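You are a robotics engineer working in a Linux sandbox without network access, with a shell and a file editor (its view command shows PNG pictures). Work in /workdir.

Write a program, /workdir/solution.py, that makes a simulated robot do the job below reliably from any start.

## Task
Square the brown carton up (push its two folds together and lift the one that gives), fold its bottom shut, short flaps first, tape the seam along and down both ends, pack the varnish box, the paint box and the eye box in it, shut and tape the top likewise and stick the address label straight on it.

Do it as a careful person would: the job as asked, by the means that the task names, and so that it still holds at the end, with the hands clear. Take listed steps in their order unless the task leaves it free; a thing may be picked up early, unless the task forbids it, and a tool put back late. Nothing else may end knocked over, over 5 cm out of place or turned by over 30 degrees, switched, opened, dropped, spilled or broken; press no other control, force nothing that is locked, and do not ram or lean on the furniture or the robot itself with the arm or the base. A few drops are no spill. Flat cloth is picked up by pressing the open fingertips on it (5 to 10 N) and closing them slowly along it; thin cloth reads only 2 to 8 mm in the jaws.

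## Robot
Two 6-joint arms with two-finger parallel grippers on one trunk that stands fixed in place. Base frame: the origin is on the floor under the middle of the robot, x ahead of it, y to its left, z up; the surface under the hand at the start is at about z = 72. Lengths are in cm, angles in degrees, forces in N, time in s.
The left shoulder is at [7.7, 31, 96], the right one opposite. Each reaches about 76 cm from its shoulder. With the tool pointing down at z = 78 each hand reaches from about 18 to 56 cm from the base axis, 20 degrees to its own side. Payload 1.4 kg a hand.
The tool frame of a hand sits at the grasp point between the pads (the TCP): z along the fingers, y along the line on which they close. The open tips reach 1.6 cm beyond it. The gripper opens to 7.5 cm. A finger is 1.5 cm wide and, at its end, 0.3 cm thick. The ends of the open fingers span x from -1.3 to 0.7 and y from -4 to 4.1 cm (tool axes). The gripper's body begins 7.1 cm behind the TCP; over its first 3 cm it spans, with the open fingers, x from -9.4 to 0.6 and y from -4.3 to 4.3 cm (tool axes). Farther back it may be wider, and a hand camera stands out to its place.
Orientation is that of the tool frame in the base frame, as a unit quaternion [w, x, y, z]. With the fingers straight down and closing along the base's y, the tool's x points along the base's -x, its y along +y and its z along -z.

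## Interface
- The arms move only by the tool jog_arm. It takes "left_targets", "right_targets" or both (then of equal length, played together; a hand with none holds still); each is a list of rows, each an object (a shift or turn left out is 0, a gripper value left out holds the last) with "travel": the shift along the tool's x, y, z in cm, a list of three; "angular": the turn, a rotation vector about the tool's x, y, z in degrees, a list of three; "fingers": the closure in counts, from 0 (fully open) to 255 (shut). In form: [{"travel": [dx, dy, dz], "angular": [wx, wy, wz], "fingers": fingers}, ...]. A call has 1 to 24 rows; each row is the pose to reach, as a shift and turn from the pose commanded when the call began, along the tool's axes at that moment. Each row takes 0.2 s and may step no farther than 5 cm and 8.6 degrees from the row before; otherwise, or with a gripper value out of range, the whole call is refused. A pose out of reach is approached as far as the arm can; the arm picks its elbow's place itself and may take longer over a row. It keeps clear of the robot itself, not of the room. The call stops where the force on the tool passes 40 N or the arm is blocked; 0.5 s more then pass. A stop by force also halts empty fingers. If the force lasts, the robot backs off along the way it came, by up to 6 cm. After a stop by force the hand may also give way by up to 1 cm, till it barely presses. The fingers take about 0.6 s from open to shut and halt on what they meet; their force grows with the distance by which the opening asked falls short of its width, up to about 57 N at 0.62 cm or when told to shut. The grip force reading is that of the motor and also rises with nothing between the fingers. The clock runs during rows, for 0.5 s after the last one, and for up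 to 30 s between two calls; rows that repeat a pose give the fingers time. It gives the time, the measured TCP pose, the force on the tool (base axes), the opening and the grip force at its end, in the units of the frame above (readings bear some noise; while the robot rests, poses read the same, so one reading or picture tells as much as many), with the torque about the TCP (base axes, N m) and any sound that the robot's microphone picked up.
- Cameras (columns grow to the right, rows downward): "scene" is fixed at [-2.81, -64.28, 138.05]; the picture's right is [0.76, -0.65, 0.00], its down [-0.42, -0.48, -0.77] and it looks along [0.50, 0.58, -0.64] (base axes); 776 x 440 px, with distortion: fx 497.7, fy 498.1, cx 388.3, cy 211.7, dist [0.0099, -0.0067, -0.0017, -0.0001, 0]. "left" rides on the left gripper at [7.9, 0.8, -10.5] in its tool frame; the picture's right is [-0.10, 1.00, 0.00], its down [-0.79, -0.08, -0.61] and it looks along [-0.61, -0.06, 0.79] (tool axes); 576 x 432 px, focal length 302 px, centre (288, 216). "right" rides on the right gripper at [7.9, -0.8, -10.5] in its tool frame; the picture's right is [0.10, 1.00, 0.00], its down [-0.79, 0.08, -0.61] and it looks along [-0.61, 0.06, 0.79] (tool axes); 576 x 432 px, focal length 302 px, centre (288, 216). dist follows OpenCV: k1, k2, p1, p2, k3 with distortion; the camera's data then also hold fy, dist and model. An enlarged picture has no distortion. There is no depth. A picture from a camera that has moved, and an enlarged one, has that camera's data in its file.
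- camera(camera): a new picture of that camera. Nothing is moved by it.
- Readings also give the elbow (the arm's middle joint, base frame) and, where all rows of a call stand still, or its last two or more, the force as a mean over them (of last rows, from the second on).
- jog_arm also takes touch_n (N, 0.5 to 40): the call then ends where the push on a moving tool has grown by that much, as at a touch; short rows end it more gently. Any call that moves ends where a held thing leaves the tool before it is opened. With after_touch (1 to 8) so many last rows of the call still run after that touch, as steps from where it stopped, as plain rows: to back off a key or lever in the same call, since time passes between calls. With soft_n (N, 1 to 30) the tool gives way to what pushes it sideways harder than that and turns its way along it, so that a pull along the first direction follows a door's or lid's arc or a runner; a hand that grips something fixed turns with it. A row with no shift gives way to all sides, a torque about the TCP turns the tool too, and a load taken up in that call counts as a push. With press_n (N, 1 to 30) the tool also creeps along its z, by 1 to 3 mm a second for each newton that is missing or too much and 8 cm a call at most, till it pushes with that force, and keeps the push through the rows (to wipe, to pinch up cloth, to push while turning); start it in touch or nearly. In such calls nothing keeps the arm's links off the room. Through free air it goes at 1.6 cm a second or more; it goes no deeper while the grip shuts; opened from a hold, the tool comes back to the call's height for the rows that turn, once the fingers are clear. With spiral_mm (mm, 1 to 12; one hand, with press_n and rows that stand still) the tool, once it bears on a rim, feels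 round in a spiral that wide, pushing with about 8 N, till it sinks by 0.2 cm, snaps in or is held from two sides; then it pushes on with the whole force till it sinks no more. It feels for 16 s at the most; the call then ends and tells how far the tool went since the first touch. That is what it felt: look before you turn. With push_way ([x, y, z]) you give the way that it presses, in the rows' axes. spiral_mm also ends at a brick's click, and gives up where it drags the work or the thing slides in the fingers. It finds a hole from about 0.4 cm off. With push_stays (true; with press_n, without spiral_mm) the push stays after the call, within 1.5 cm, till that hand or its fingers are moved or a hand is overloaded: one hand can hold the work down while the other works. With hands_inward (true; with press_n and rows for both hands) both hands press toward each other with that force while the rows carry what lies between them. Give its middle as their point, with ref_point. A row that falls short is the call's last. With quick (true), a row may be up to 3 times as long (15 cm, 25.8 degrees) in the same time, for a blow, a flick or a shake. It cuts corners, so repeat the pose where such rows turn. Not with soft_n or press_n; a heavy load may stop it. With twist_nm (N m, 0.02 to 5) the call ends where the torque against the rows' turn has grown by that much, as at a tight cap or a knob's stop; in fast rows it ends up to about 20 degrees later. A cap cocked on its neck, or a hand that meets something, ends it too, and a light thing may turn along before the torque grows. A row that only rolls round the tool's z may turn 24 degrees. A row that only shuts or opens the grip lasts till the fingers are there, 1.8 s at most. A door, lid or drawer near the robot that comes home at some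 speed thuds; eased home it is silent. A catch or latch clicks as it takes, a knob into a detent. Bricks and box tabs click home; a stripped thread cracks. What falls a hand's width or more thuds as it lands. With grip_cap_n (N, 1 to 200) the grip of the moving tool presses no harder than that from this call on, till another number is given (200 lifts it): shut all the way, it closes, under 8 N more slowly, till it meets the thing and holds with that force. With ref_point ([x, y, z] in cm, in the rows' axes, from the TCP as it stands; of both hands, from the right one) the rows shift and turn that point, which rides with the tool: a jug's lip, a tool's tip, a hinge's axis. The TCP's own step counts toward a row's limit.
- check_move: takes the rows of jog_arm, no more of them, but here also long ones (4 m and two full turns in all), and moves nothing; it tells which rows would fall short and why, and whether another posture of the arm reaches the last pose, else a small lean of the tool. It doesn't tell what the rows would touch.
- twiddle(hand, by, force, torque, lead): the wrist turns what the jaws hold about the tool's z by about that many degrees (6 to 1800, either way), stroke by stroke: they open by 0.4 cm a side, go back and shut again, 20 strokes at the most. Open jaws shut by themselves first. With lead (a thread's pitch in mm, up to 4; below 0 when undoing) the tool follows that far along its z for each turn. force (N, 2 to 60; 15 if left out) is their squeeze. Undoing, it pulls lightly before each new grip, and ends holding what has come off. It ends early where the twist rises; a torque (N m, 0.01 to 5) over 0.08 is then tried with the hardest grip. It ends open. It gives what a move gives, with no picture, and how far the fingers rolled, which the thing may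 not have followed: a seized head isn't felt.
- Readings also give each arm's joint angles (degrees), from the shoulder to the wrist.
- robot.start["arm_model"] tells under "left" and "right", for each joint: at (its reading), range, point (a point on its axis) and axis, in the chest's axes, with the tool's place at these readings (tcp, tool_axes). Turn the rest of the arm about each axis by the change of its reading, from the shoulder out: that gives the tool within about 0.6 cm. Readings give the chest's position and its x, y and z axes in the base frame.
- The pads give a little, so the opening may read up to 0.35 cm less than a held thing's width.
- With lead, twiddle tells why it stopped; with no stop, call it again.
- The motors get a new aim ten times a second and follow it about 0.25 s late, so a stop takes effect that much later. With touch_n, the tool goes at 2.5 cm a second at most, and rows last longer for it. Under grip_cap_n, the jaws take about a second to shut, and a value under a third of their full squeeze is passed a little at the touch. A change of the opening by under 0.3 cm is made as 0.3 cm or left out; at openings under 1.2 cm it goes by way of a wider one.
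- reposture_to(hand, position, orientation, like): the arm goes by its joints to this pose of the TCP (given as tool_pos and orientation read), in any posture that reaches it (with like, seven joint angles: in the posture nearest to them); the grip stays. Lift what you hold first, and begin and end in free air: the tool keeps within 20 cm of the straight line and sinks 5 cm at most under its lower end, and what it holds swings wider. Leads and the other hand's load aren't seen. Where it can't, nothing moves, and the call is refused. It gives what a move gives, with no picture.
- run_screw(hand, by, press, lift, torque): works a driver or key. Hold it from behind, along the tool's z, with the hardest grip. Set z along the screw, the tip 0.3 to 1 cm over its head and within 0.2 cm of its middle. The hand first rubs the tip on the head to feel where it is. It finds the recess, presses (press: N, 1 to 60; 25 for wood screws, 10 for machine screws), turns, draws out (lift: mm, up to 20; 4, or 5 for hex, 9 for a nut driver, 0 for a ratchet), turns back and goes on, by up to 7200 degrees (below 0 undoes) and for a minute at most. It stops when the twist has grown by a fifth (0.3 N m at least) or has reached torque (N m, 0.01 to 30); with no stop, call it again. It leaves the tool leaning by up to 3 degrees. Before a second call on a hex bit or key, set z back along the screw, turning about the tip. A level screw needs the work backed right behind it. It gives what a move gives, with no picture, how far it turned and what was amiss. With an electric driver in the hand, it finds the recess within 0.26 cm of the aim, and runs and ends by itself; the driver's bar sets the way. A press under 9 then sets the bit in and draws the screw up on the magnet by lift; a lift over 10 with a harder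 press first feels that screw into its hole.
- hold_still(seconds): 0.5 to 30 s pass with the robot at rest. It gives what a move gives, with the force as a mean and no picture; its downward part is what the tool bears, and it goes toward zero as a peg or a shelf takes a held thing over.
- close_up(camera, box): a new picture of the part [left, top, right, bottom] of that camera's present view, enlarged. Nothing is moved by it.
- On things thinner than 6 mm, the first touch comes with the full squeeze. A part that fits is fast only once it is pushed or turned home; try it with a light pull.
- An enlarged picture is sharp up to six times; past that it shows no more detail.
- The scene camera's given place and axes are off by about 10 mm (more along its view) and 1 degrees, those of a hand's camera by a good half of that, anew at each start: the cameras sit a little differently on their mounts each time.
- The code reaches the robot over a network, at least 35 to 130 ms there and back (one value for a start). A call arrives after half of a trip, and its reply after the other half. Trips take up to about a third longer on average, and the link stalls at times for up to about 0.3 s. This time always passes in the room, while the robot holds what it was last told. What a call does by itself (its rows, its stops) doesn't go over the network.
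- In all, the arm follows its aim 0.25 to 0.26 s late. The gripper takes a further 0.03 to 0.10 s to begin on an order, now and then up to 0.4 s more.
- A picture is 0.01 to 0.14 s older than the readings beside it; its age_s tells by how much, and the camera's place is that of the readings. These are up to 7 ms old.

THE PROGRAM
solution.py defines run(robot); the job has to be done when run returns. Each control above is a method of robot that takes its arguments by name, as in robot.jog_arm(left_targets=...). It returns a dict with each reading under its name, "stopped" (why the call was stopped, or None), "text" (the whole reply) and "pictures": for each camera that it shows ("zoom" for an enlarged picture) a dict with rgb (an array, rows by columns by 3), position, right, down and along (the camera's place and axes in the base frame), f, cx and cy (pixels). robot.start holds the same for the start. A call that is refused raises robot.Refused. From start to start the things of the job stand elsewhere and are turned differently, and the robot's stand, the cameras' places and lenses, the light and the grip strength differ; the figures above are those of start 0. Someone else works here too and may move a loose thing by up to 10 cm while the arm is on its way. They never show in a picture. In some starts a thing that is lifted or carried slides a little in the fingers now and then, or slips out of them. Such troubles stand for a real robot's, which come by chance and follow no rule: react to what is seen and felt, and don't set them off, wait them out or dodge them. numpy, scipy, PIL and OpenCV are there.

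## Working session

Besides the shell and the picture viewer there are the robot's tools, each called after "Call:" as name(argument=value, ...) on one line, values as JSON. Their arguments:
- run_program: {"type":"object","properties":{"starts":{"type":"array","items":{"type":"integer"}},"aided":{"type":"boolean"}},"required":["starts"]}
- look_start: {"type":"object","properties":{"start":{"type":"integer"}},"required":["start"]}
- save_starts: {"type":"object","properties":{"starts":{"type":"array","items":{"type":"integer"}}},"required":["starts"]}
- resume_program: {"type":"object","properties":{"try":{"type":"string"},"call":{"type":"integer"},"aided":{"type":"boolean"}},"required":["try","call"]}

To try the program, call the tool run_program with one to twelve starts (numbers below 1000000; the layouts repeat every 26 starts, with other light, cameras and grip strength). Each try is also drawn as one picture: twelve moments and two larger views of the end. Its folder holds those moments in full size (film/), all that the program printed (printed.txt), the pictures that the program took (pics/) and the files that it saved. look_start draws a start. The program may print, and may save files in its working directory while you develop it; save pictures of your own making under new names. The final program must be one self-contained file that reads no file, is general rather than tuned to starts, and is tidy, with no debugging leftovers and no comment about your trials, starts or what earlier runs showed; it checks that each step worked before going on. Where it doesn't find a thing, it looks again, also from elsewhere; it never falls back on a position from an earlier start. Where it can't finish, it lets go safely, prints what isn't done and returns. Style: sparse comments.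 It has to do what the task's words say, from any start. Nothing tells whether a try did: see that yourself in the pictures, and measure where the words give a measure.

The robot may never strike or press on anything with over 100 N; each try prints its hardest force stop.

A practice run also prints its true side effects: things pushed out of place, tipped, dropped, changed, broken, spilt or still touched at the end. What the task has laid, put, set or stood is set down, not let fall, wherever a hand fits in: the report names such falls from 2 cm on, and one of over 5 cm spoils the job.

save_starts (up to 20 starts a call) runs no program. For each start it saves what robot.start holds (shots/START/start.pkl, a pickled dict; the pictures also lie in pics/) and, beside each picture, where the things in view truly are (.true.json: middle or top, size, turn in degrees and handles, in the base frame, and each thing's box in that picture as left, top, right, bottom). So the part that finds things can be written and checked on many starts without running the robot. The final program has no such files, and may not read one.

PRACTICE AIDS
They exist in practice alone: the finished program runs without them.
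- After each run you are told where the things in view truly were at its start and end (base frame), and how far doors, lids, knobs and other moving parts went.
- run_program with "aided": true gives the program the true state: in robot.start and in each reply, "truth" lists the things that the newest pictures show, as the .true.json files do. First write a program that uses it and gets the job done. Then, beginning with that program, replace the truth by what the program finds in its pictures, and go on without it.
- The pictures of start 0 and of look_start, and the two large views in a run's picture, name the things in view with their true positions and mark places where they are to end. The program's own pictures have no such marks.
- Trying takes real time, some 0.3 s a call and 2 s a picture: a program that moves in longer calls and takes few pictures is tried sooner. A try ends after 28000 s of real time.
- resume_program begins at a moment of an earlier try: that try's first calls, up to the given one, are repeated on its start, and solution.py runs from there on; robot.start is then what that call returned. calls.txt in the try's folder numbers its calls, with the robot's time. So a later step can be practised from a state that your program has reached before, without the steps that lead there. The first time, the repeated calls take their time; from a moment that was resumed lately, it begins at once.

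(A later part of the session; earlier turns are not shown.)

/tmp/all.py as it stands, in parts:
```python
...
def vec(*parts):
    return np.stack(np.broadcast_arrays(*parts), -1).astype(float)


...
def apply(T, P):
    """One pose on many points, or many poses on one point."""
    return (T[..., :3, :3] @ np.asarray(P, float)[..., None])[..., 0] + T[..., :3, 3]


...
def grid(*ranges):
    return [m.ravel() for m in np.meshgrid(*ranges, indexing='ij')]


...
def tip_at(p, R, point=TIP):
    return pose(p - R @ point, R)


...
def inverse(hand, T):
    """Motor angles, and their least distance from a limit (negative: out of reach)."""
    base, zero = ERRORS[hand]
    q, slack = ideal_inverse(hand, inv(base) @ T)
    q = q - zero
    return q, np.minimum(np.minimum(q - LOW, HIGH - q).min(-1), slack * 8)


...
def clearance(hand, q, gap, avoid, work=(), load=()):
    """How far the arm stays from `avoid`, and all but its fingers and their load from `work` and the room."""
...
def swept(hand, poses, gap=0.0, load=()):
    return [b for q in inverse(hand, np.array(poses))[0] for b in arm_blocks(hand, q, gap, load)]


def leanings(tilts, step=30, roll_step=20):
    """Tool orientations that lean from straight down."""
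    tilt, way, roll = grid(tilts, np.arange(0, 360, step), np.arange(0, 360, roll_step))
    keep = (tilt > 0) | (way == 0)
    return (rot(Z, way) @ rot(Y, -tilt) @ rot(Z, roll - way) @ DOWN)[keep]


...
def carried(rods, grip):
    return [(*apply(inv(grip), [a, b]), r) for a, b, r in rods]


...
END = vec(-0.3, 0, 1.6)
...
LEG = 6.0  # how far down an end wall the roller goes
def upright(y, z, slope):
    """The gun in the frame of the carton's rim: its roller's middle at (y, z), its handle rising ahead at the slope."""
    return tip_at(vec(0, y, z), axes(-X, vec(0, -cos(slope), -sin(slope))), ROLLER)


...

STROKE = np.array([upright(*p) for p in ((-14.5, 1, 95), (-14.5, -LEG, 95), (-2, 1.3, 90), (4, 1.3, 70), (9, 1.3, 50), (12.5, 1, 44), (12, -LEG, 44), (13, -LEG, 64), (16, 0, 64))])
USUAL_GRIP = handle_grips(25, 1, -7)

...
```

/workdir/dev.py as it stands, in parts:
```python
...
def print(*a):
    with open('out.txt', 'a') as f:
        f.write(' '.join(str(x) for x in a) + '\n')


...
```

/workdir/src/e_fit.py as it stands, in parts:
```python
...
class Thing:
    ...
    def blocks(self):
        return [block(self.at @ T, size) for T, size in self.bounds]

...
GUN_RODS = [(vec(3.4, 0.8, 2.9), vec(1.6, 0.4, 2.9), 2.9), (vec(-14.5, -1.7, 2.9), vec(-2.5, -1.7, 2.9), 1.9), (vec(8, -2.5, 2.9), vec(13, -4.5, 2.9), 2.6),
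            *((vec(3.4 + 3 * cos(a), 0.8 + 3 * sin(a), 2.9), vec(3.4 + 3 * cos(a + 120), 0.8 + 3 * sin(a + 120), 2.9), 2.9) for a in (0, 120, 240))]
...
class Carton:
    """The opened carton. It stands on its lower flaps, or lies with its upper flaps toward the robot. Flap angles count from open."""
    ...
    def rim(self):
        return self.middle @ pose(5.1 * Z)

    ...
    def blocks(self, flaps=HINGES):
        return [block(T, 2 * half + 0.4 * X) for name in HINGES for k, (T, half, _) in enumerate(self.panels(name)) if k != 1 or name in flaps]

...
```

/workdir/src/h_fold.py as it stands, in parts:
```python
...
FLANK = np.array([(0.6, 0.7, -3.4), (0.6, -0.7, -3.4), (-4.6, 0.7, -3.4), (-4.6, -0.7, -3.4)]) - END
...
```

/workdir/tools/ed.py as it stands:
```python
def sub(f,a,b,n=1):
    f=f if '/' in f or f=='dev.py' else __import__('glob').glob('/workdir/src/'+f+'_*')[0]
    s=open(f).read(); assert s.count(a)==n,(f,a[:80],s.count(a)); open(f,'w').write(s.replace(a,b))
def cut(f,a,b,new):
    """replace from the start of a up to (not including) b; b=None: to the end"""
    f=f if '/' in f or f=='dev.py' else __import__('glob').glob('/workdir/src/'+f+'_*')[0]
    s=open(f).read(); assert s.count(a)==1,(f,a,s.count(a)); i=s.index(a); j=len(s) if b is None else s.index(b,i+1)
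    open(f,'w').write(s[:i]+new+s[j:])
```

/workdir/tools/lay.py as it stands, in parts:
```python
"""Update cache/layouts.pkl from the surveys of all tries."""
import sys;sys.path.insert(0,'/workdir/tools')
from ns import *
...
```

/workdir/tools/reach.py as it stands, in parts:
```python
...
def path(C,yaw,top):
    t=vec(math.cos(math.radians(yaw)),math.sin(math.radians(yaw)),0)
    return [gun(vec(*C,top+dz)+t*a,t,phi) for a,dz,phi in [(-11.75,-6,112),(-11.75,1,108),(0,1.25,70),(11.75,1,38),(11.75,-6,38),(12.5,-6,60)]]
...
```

```bash
cd /workdir && ls runs | tail -3 && ls src && ls runs/071_start39/film && sed -n '684,690p' runs/071_start39/calls.txt
```

```text
069_start39
070_start39
071_start39
a_kin.py
b_plan.py
c_rig.py
d_sight.py
e_fit.py
f_world.py
g_move.py
h_fold.py
i_tape.py
j_pack.py
k_label.py
00_653s.png
01_726s.png
02_766s.png
03_853s.png
04_898s.png
05_996s.png
06_1050s.png
07_1052s.png
08_1083s.png
09_1137s.png
10_1151s.png
11_1220s.png
684 1213.6 s jog_arm
685 1215.6 s jog_arm
686 1217.0 s jog_arm
687 1217.9 s jog_arm
688 1218.9 s jog_arm
689 1220.0 s jog_arm
```

View /workdir/runs/071_start39/film.png

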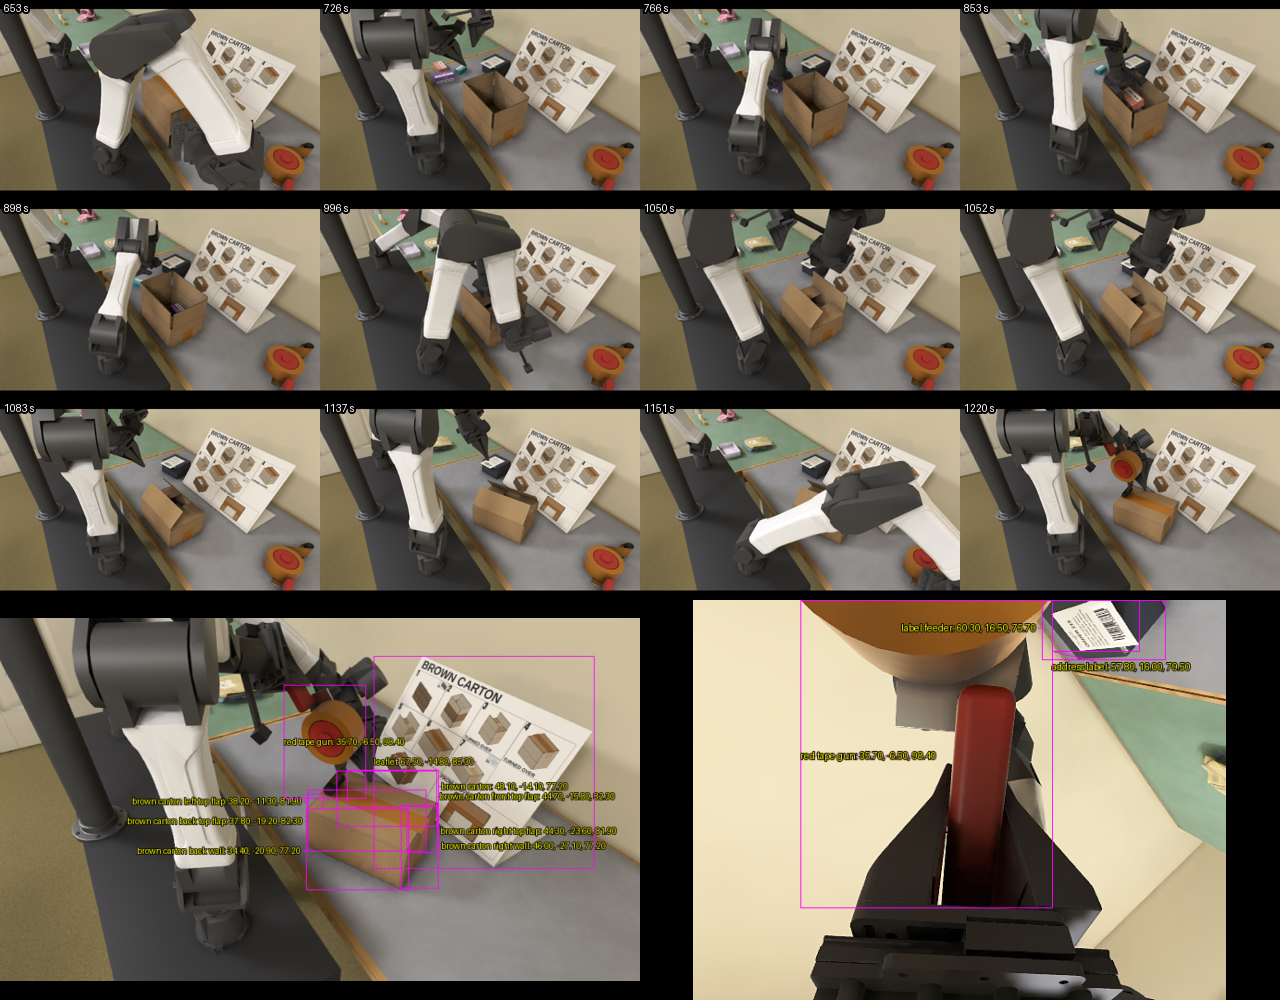

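```bash
cd /workdir
PYTHONPATH=tools python3 - <<'EOF'
from ed import *
cut('i',"STROKE = np.array(","USUAL_GRIP","""STROKE = np.array([upright(*p) for p in ((-14.5, 1, 95), (-14.5, -LEG, 95), (-2, 1.5, 95), (3, 1.5, 77), (7, 1.5, 62), (9.2, 1.5, 60), (12.8, 1.2, 44),
                                         (12.2, -LEG, 44), (12.4, -LEG, 64), (16, 0, 64))])
""")
EOF
cat > /tmp/t1.py <<'EOF'
import sys; sys.path.insert(0,'/workdir/tools')
from ns import *
from multiprocessing import Pool
load=carried(GUN_RODS,USUAL_GRIP)
Rs=leanings(np.arange(16,73,8),20,30);i,y=grid(np.arange(len(Rs)),(-8,-5,-2,1,4))
heel=(FLANK@np.swapaxes(Rs,1,2))[...,2].min(1);ok=heel[i]>0.7;i,y=i[ok],y[ok]
def one(a):
    lower,x,yy,yaw=a
    c=Carton(x,yy,yaw,lower=lower,near=90,far=90,left=90,right=90);P=c.rim@STROKE@USUAL_GRIP
    q,room=inverse('right',P);own=clearance('right',q,2,[],load=load).min()
    if room.min()<1: return '   --    '
    L=tip_at(apply(c.rim,vec(5.6,y,0.3)),Rs[i],END);ql,rl=inverse('left',L);k=rl>5
    if not k.any(): return '   L-    '
    cl=clearance('left',ql[k],0,swept('right',P[2:],2,load),c.blocks())
    return '%4.1f/%2.0f%s '%(cl.max(),min(room.min(),99),'!' if own<1 else ' ')
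with Pool(2) as p:
  for lower in (0,90):
    print('lower',lower,'cols yaw 20 28 36 44 52 60')
    for x in (39,42,45,48):
      for yy in (-24,-18,-12):
        print(x,yy,''.join(p.map(one,[(lower,x,yy,w) for w in (20,28,36,44,52,60)])))
EOF
OMP_NUM_THREADS=1 python3 /tmp/t1.py
```

```text
lower 0 cols yaw 20 28 36 44 52 60
39 -24 -1.1/22   1.7/25   1.7/27   1.9/24     --       --    
39 -18 -3.0/21   0.4/23   1.7/26   1.9/29!  3.2/23!    --    
39 -12 -5.0/20  -1.7/22   1.5/25   2.5/29!  3.4/33!  3.4/14! 
42 -24 -1.8/26   1.2/29   1.7/32   1.9/10     --       --    
42 -18 -3.4/23  -0.5/27   1.7/30   1.9/30   3.2/ 6     --    
42 -12 -5.1/22  -2.4/25   0.5/29   1.8/33   3.2/21     --    
45 -24 -3.3/29   0.1/33   1.5/19     --       --       --    
45 -18 -4.4/26  -0.8/30   1.7/35   1.9/14     --       --    
45 -12 -5.5/24  -2.8/28   0.4/33   1.8/27   3.2/ 3     --    
48 -24 -3.9/33  -1.0/27   0.8/ 3     --       --       --    
48 -18 -5.0/29  -3.2/34   0.8/21     --       --       --    
48 -12 -5.4/27  -3.9/31  -0.2/33   1.7/ 9     --       --    
lower 90 cols yaw 20 28 36 44 52 60
39 -24 -1.1/22!  1.7/25!  1.7/22!  1.9/16!  3.2/ 8!  3.3/ 2! 
39 -18 -1.6/21!  1.3/23!  1.8/26!  1.9/24!  3.2/18!  3.3/ 9! 
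39 -12 -4.4/20! -0.8/22!  1.7/25!  3.2/29!  3.4/27!  3.4/20! 
42 -24 -1.9/26   1.5/29   1.7/24!  1.9/15!  1.9/ 6!    --    
42 -18 -2.6/23   0.4/27   1.7/30!  1.9/26!  3.2/17!  3.3/ 8! 
42 -12 -4.4/22  -1.0/25   1.2/29!  1.9/33!  3.2/29!  3.3/19! 
45 -24 -3.5/29  -0.3/33   1.7/26   1.7/16   1.8/ 1!    --    
45 -18 -3.8/26  -0.8/30   1.7/35   1.9/28   3.2/18!    --    
45 -12 -5.2/24  -1.6/28   0.7/33   1.8/38   3.2/30!  3.3/ 9! 
48 -24 -4.2/33  -1.5/37   0.8/29   1.7/10     --       --    
48 -18 -4.9/29  -2.5/34   1.4/39   1.9/29   1.9/ 2     --    
48 -12 -5.2/27  -2.3/31   0.5/36   1.7/41   3.2/15     --    
```

```bash
cd /workdir && wc -l src/*.py
```

```text
  187 src/a_kin.py
  139 src/b_plan.py
  145 src/c_rig.py
  152 src/d_sight.py
  322 src/e_fit.py
  138 src/f_world.py
  183 src/g_move.py
  220 src/h_fold.py
  160 src/i_tape.py
   53 src/j_pack.py
   33 src/k_label.py
 1732 total
```

```bash
cd /workdir && cat src/a_kin.py src/b_plan.py src/c_rig.py
```

```text
import math
from dataclasses import dataclass, replace

import cv2
import numpy as np
from scipy.sparse import coo_matrix
from scipy.sparse.csgraph import connected_components
from scipy.spatial.transform import Rotation

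X, Y, Z = EYE = np.eye(3)
HANDS = ('left', 'right')
SIDE = dict(left=1.0, right=-1.0)
OTHER = dict(left='right', right='left', near='far', far='near')
TABLE = 72.0


class Halt(Exception):
    """A step cannot be finished."""


# ---------------------------------------------------------------- geometry

def vec(*parts):
    return np.stack(np.broadcast_arrays(*parts), -1).astype(float)


def norm(v):
    return np.linalg.norm(v, axis=-1)


def unit(v):
    return np.asarray(v, float) / norm(v)[..., None]


def sin(deg):
    return np.sin(np.radians(deg))


def cos(deg):
    return np.cos(np.radians(deg))


def angle(y, x):
    return np.degrees(np.arctan2(y, x))


def wrap(deg, period=360):
    return (deg + period / 2) % period - period / 2


def heading(v):
    return angle(v[..., 1], v[..., 0])


def rot(axis, deg):
    K, deg = np.cross(EYE, unit(axis)), np.asarray(deg, float)[..., None, None]
    return EYE + sin(deg) * K + (1 - cos(deg)) * (K @ K)


def pose(p=(0, 0, 0), R=EYE):
    p = np.asarray(p, float)
    T = np.zeros(np.broadcast_shapes(p.shape[:-1], R.shape[:-2]) + (4, 4))
    T[..., :3, :3], T[..., :3, 3], T[..., 3, 3] = R, p, 1
    return T


def spin(axis, deg):
    return pose(R=rot(axis, deg))


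def motion(x):
    return pose(x[..., :3], Rotation.from_rotvec(x[..., 3:6], degrees=True).as_matrix())


def flat(x, y, yaw, z=TABLE):
    return pose(vec(x, y, z), rot(Z, yaw))


def axes(z, x):
    z = unit(z)
    x = unit(x - (x * z).sum(-1, keepdims=True) * z)
    return np.stack(np.broadcast_arrays(x, np.cross(z, x), z), -1)


def inv(T):
    R = np.swapaxes(T[..., :3, :3], -1, -2)
    return pose(-(R @ T[..., :3, 3:])[..., 0], R)


def apply(T, P):
    """One pose on many points, or many poses on one point."""
    return (T[..., :3, :3] @ np.asarray(P, float)[..., None])[..., 0] + T[..., :3, 3]


def shifted(T, d):
    return pose(T[..., :3, 3] + d, T[..., :3, :3])


def turn_vector(R):
    return Rotation.from_matrix(R).as_rotvec(degrees=True)


def apart(A, B):
    c = ((A[..., :3, :3] * B[..., :3, :3]).sum((-1, -2)) - 1) / 2
    return norm(A[..., :3, 3] - B[..., :3, 3]), np.degrees(np.arccos(np.clip(c, -1, 1)))


def blend(A, B, t):
    w = np.radians(turn_vector(A[:3, :3].T @ B[:3, :3]))
    return pose(A[:3, 3] + t * (B[:3, 3] - A[:3, 3]), A[:3, :3] @ cv2.Rodrigues(w * t)[0])


def grid(*ranges):
    return [m.ravel() for m in np.meshgrid(*ranges, indexing='ij')]


# -------------------------------------------------------------- kinematics

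LOW = vec(-148, -88, 2, -88, 2, -118)
HIGH = vec(173, 118, 175, 88, 178, 118)
HAND0 = np.array([[0, 0, 1.0], [0, 1, 0], [-1, 0, 0]])
WRIST_TO_TCP = vec(4.4, 0, 16.63)
UPPER, FORE = 26.4, math.hypot(24.5, 6)
TIP = vec(0, 0, 1.6)
DOWN = np.diag([-1.0, 1, -1])
SHOULDER = {h: vec(6, 30 * SIDE[h], 96) for h in HANDS}
ERRORS = {}  # by hand: the arm's true base pose and its joints' zero offsets


def tip_at(p, R, point=TIP):
    return pose(p - R @ point, R)


def ideal_chain(hand, q):
    """The TCP pose, and a point on each joint's axis with its direction, as the robot reckons them."""
    s = SIDE[hand]
    a, b, c, d, e, f = np.moveaxis(q, -1, 0)
    R1 = rot(Z, -s * a)
    p1 = SHOULDER[hand] + 0 * R1[..., 0]
    p2 = p1 + 2 * R1[..., 0]
    p3 = p2 + R1 @ rot(Y, b) @ Z * UPPER
    p4 = p3 + R1 @ rot(Y, b + c - 90) @ vec(24.5, 0, 6)
    R4 = R1 @ rot(Y, b + c + d - 90)
    p5 = p4 + 7.4 * R4[..., 0]
    R = R4 @ rot(Z, s * (e - 90)) @ rot(X, -s * f) @ HAND0
    ways = [-s * R1[..., 2], R1[..., 1], R1[..., 1], R1[..., 1], s * R4[..., 2], -s * R[..., 2]]
    return pose(p5 + R @ WRIST_TO_TCP, R), np.stack([p1, p2, p3, p4, p5, p5], -2), np.stack(ways, -2)


def ideal_inverse(hand, T):
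    """Joint angles, and how much farther the arm could stretch."""
    s = SIDE[hand]
    w = apply(T, -WRIST_TO_TCP) - SHOULDER[hand]
    yaw = heading(w)
    M = rot(Z, -yaw) @ T[..., :3, :3] @ HAND0.T
    pitch, roll = angle(-M[..., 2, 0], M[..., 0, 0]), angle(-M[..., 1, 2], M[..., 1, 1])
    side = np.degrees(np.arcsin(np.clip(M[..., 1, 0], -1, 1)))
    r, h = norm(w[..., :2]) - 2 - 7.4 * cos(pitch), w[..., 2] + 7.4 * sin(pitch)
    d = np.hypot(r, h)
    bend = np.degrees(np.arccos(np.clip((d * d - UPPER ** 2 - FORE ** 2) / (2 * UPPER * FORE), -1, 1)))
    q2, q3 = angle(r, h) - angle(FORE * sin(bend), UPPER + FORE * cos(bend)), bend + angle(6, 24.5)
    return vec(-s * yaw, q2, q3, pitch - q2 - q3 + 90, 90 + s * side, -s * roll), UPPER + FORE - 0.3 - d


def chain(hand, q):
    """Like ideal_chain, but where the calibrated arm truly is."""
    base, zero = ERRORS[hand]
    T, at, ways = ideal_chain(hand, q + zero)
    return base @ T, apply(base, at), ways @ base[:3, :3].T


def forward(hand, q):
    return chain(hand, q)[0]


def inverse(hand, T):
    """Motor angles, and their least distance from a limit (negative: out of reach)."""
    base, zero = ERRORS[hand]
    q, slack = ideal_inverse(hand, inv(base) @ T)
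    q = q - zero
    return q, np.minimum(np.minimum(q - LOW, HIGH - q).min(-1), slack * 8)


def leverage(hand, q, point):
    """Joint torques (N m) per newton at a point given in the tool frame."""
    T, at, ways = chain(hand, q)
    return np.cross(ways, apply(T, point) - at) / 100


# --------------------------------------------------------------- clearance

OUT_OF_REACH = 200


def block(T, size, radius=0.0):
    """An obstacle: a box round the origin of T, grown by a radius."""
    return inv(T), vec(*size) / 2, radius


def rod_block(a, b, radius):
    return block(pose((a + b) / 2, axes(b - a + 1e-6, vec(1, 0.37, 0.21))), (0, 0, norm(b - a)), radius)


def beads(rods):
    """Balls (x, y, z, radius) strung along rods."""
    return np.concatenate([np.linspace([*a, r], [*b, r], math.ceil(norm(b - a) / max(1.4, 1.2 * r)) + 1) for a, b, r in rods])


def finger_rods(gap):
    return [(vec(x0, s * (gap / 2 + y0), z0), vec(x1, s * (gap / 2 + y1), z1), r) for s in (-1, 1) for x0, y0, z0, x1, y1, z1, r in
            ((0.2, 0.1, 1.3, 0.2, 1.0, -6.5, 0.45), (-0.8, 0.1, 1.3, -4.4, 0.7, -3.4, 0.45), (-4.4, 0.6, -3.6, -8.8, 0.8, -6.2, 0.7))]


BODY_RODS = [(vec(x, -3.1, -8.4), vec(x, 3.1, -8.4), 1.6) for x in (-0.9, -4.4, -8.2)] + [
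    (vec(-4.4, 0, -11.5), vec(-4.4, 0, -16.6), 3.6), (vec(-1, 0, -13), vec(7, 0, -13), 0.9), (vec(8.6, 0, -11.2), vec(8.6, 0, -12.2), 1.8)]
ROOM = [block(pose(vec(50, 0, TABLE - 20)), (200, 300, 40)), rod_block(vec(-5, 0, 90), vec(0, 0, 150), 5)]
STAND = [block(pose(vec(-7, 0, 88.5)), (40, 84, 4), 3.3)]


def link_rods(hand, at, ways):
    """Upper arm, forearm, wrist and its motor."""
    p2, p3, p4, p5 = (at[..., i, :] for i in (1, 2, 3, 4))
    up, out = np.cross(unit(p4 - p3), ways[..., 2, :]), SIDE[hand] * ways[..., 4, :]
    return [(p2 + (p3 - p2) * 0.4, p3, 4.6), (p3 + 5.5 * up, p4, 4.0), (p4, p5, 3.6), (p5, p5 + 6 * out, 3.4)]


def arm_blocks(hand, q, gap, load=()):
    T, at, ways = chain(hand, q)
    rods = [(apply(T, a), apply(T, b), r) for a, b, r in finger_rods(gap) + BODY_RODS + list(load)]
    return [rod_block(a, b, r + 1.5) for a, b, r in rods + link_rods(hand, at, ways)]


def distance(points, radii, blocks):
    """The least gap between each set of balls and the blocks."""
    P = points.reshape(-1, 3).astype(np.float32).T
    low, high = P.min(1), P.max(1)
    least = np.full(P.shape[1], 10, np.float32)
    for T, half, radius in blocks:
        if (np.abs(apply(T, (low + high) / 2)) - np.abs(T[:3, :3]) @ (high - low) / 2 - half).max() > 10 + radius:
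            continue
        d = np.abs(T[:3, :3].astype(np.float32) @ P + T[:3, 3:].astype(np.float32)) - half[:, None].astype(np.float32)
        least = np.minimum(least, np.sqrt((np.maximum(d, 0) ** 2).sum(0)) + np.minimum(d.max(0), 0) - np.float32(radius))
    return (least.reshape(points.shape[:-1]) - radii).min(-1)


def clearance(hand, q, gap, avoid, work=(), load=()):
    """How far the arm stays from `avoid`, and all but its fingers and their load from `work` and the room."""
    T, at, ways = chain(hand, q)
    place = lambda balls: balls[:, :3] @ np.swapaxes(T[..., :3, :3], -1, -2) + T[..., None, :3, 3]
    body, ends = beads(BODY_RODS), beads(finger_rods(gap) + list(load))
    links = [(a + t * (b - a), r) for (a, b, r), n in zip(link_rods(hand, at, ways), (4, 6, 3, 3)) for t in np.linspace(0, 1, n)]
    points = np.concatenate([place(body), np.stack([p for p, _ in links], -2)], -2)
    radii = np.concatenate([body[:, 3], [r for _, r in links]])
    ends, sizes = place(ends), ends[:, 3]
    upper, camera = unit(at[..., 2, :] - at[..., 1, :]), points[..., len(body) - 1, :] - at[..., 1, :]
    own = np.min([norm(camera - upper * np.clip((camera * upper).sum(-1, keepdims=True), -5, UPPER)) - 7, distance(ends, sizes, STAND),
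                  distance(np.delete(points, len(body) + np.arange(4), -2), np.delete(radii, len(body) + np.arange(4)), STAND)], 0)
    return np.min([distance(points, radii, [*avoid, *work, *ROOM]), distance(ends, sizes, avoid), 4 * own], 0)


def strain(hand, poses):
    """Joint angles for sets of poses, and a cost of each set that grows toward the limits of reach."""
    q, room = inverse(hand, poses)
    room = room.min(-1)
    return q, (np.maximum(8 - room, 0) / 3) ** 2 + OUT_OF_REACH * (room < 0.5)


def crowding(room, margin):
    return 2 * np.maximum(margin - room, 0) ** 2 + 20 * np.maximum(0.3 - room, 0)


def best_path(paths, cost, gap, avoid, work=(), load=(), margin=2.5):
    """Of the candidate paths (by hand, N x M poses), the one that best joins low cost with reach and clearance, and its score."""
    solved = {h: strain(h, poses) for h, poses in paths.items()}
    score = cost + sum(more for _, more in solved.values())
    best, least = 0, np.inf
    order = np.argsort(score)
    for first in range(0, min(len(order), 3000), 100):
        batch = order[first:first + 100]
        if score[batch[0]] >= least:
            break
        total = score[batch] + sum(crowding(clearance(h, q[batch], gap, avoid, work, load).min(1), margin) for h, (q, _) in solved.items())
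        if total.min() < least:
            best, least = batch[total.argmin()], total.min()
    return best, least


def swept(hand, poses, gap=0.0, load=()):
    return [b for q in inverse(hand, np.array(poses))[0] for b in arm_blocks(hand, q, gap, load)]


def leanings(tilts, step=30, roll_step=20):
    """Tool orientations that lean from straight down."""
    tilt, way, roll = grid(tilts, np.arange(0, 360, step), np.arange(0, 360, roll_step))
    keep = (tilt > 0) | (way == 0)
    return (rot(Z, way) @ rot(Y, -tilt) @ rot(Z, roll - way) @ DOWN)[keep]


def joint_steps(a, b):
    return np.max(np.abs(b - a) / (4.5, 4.5, 4.5, 7, 7, 9), -1)


def route(hand, start, goal, gap, avoid, load=(), margin=3.5):
    """Joint angles to pass on the way from start to goal."""
    rng = np.random.default_rng(0)
    t = np.linspace(0, 1, 13)[:, None]
    avoid = [*avoid, *ROOM]
    tight = clearance(hand, np.array([start, goal]), gap, avoid, load=load) - 0.3
    ends = forward(hand, np.array([start, goal]))
    best, least = None, np.inf
    for stops, count in ((0, 1), (1, 120), (2, 150), (2, 150), (3, 150)):
        along = np.sort(rng.uniform(0, 1, (count, stops, 1)), 1)
        T = forward(hand, start + along * (goal - start) + rng.normal(size=(count, stops, 6)) * rng.uniform(0, 25, (count, 1, 1)))
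        via = inverse(hand, shifted(T, rng.uniform(0, 16, (count, stops, 1)) * Z))[0]
        via = np.clip(via, LOW + (5, 5, 28, 5, 5, 5), HIGH - 5)
        ways = np.concatenate([np.tile(start, (count, 1, 1)), via, np.tile(goal, (count, 1, 1))], 1)
        q = (ways[:, :-1, None] * (1 - t) + ways[:, 1:, None] * t).reshape(count, -1, 6)
        d, a = apart(forward(hand, q)[:, :, None], ends)
        need = np.minimum(margin, (tight + 0.25 * (d + a / 8)).min(-1))
        short = np.maximum(need - clearance(hand, q, gap, avoid, load=load), 0).max(1)
        cost = joint_steps(ways[:, :-1], ways[:, 1:]).sum(1) + 40 * short
        if cost.min() < least:
            best, least, lack = ways[cost.argmin()], cost.min(), short[cost.argmin()]
        if lack < 0.3:
            break
    return best, lack


# ------------------------------------------------------------------ motion

STIFFNESS = np.radians(vec(80, 80, 80, 10, 10, 10))
NO_FORCE = np.zeros(3)


def carried(rods, grip):
    return [(*apply(inv(grip), [a, b]), r) for a, b, r in rods]


class Arm:
    """One arm. Its soft joints are commanded ahead by their friction and by the load they are to bear."""

    def __init__(self, hand, reading):
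        self.hand = hand
        self.empty()
        self.read(reading)
        self.restart()

    def empty(self):
        self.held, self.load, self.weight = None, [], 0.0
        self.point = self.weight_at = TIP

    def take(self, thing, grip):
        """Note that the hand holds a thing, with this pose in the thing's frame."""
        self.held, self.grip, self.weight = thing, grip, thing.weight
        self.load = carried(thing.rods, grip)
        self.weight_at = (self.load[0][0] + self.load[0][1]) / 2

    def read(self, reading):
        h = self.hand
        self.reported = pose(reading[h + '_tool_pos'], Rotation.from_quat(reading[h + '_orientation'], scalar_first=True).as_matrix())
        self.angles = ideal_inverse(h, self.reported)[0]
        self.gap = reading[h + '_finger_gap']

    def restart(self, trailing=False):
        """Go on from where the arm is. After a stop, its command lies there too; after falling short, a little ahead."""
        self.q, self.sent = self.angles, self.angles + (self.lead(self.angles) if trailing else 0)
        self.force, self.drag = NO_FORCE, np.zeros(6)

    @property
    def at(self):
        return forward(self.hand, self.angles)

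    @property
    def aim(self):
        return forward(self.hand, self.q)

    @property
    def tip(self):
        return apply(self.at, self.point)

    def lead(self, q):
        reach = norm((chain(self.hand, q)[1][4] - SHOULDER[self.hand])[:2])
        friction = vec(0.25, 0.02 * reach, 0.62, 0.5, 0.38, 0.36)
        return friction * self.drag + vec(0, 0.05, -0.2, 0, 0, 0) + leverage(self.hand, q, self.weight_at) @ Z * self.weight / STIFFNESS

    def command(self, T, force):
        q, room = inverse(self.hand, T)
        if room < -1.5:
            raise Halt(f'the {self.hand} hand cannot reach its work')
        self.drag = np.clip(self.drag + (q - self.q) / 0.12, -1, 1)
        self.q, self.force = q, force
        q = np.clip(q + self.lead(q) + leverage(self.hand, q, self.point) @ force / STIFFNESS, LOW + 0.3, HIGH - 0.3)
        q[2] = max(q[2], 26)
        return q

    def felt(self):
        """The force that the work point exerts, from how far the joints are held back."""
        lag = self.sent - self.angles - self.lead(self.angles)
        return np.linalg.lstsq(leverage(self.hand, self.angles, self.point) / STIFFNESS[:, None], lag, rcond=None)[0]


class Rig:
    def __init__(self, robot):
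        self.robot = robot
        ERRORS.update({h: (pose(), np.zeros(6)) for h in HANDS})
        self.arms = {h: Arm(h, robot.start) for h in HANDS}
        self.left, self.right = self.arms['left'], self.arms['right']

    def call(self, name, **args):
        reply = getattr(self.robot, name)(**args)
        if 'left_tool_pos' in reply:
            for arm in self.arms.values():
                arm.read(reply)
        return reply

    def follow(self, paths, gaps=None, **options):
        """Play equally long lists of (pose, force), a row each. True if nothing stopped them."""
        rows = {h: [self.arms[h].sent] for h in paths}
        for steps in zip(*paths.values()):
            goal = {h: self.arms[h].command(*step) for h, step in zip(paths, steps)}
            spans = [apart(forward(h, rows[h][-1]), forward(h, goal[h])) for h in paths]
            parts = max(1, *(math.ceil(max(d / 4.3, a / 7.6)) for d, a in spans))
            for h in paths:
                rows[h] += list(np.linspace(rows[h][-1], goal[h], parts + 1)[1:])
        for first in range(1, len(next(iter(rows.values()))), 24):
            args = dict(options)
            for h in paths:
                arm, poses = self.arms[h], ideal_chain(h, np.array(rows[h][first - 1:first + 24]))[0]
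                grip = {'fingers': int(round(255 * (1 - gaps[h] / 7.5)))} if gaps and h in gaps else {}
                args[h + '_targets'] = [dict(travel=D[:3, 3].tolist(), angular=turn_vector(D[:3, :3]).tolist(), **grip)
                                        for D in inv(poses[0]) @ poses[1:]]
                arm.sent = rows[h][:first + 24][-1]
            reply = self.call('jog_arm', **args)
            if reply['stopped'] or 'out of reach' in reply['text']:
                for h in paths:
                    self.arms[h].restart(not reply['stopped'])
                return False
        return True

    def line(self, goals, forces=None, step=2.5, turn=6.0, rest=0, **options):
        """Straight moves, with the forces ramped along them."""
        forces = forces or {}
        count = 1
        for h, T in goals.items():
            d, a = apart(self.arms[h].aim, T)
            count = max(count, math.ceil(max(d / step, a / turn, np.linalg.norm(forces.get(h, NO_FORCE) - self.arms[h].force) / 4)))
        ts = [(i + 1) / count for i in range(count)] + [1] * rest
        return self.follow({h: [(blend(self.arms[h].aim, T, t), self.arms[h].force * (1 - t) + forces.get(h, NO_FORCE) * t) for t in ts]
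                            for h, T in goals.items()}, **options)

    def other(self, hand):
        arm = self.arms[OTHER[hand]]
        return arm_blocks(arm.hand, arm.q, arm.gap, arm.load)

    def choose(self, hand, paths, cost, gap, avoid, work=(), margin=2.5):
        best, score = best_path({hand: paths}, cost, gap, avoid, work, self.arms[hand].load, margin)
        if score >= OUT_OF_REACH:
            raise Halt(f'the {hand} hand cannot reach its work')
        return best

    def travel(self, hand, T, avoid, gap=None, pace=1.0):
        """A move through free air."""
        arm = self.arms[hand]
        way, self.lack = route(hand, arm.q, inverse(hand, T)[0], max(arm.gap, gap or 0), [*avoid, *self.other(hand)], arm.load)
        qs = np.concatenate([np.linspace(a, b, math.ceil(joint_steps(a, b) / pace) + 2)[1:] for a, b in zip(way, way[1:])])
        if not self.follow({hand: [(P, NO_FORCE) for P in [*forward(hand, qs[:-1]), T]]}, None if gap is None else {hand: gap}):
            raise Halt(f'the {hand} hand was stopped on its way')

    def grip(self, hand, gap, rows=4, **options):
        arm = self.arms[hand]
        return self.follow({hand: [(arm.aim, arm.force)] * rows}, {hand: gap}, **options)
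```

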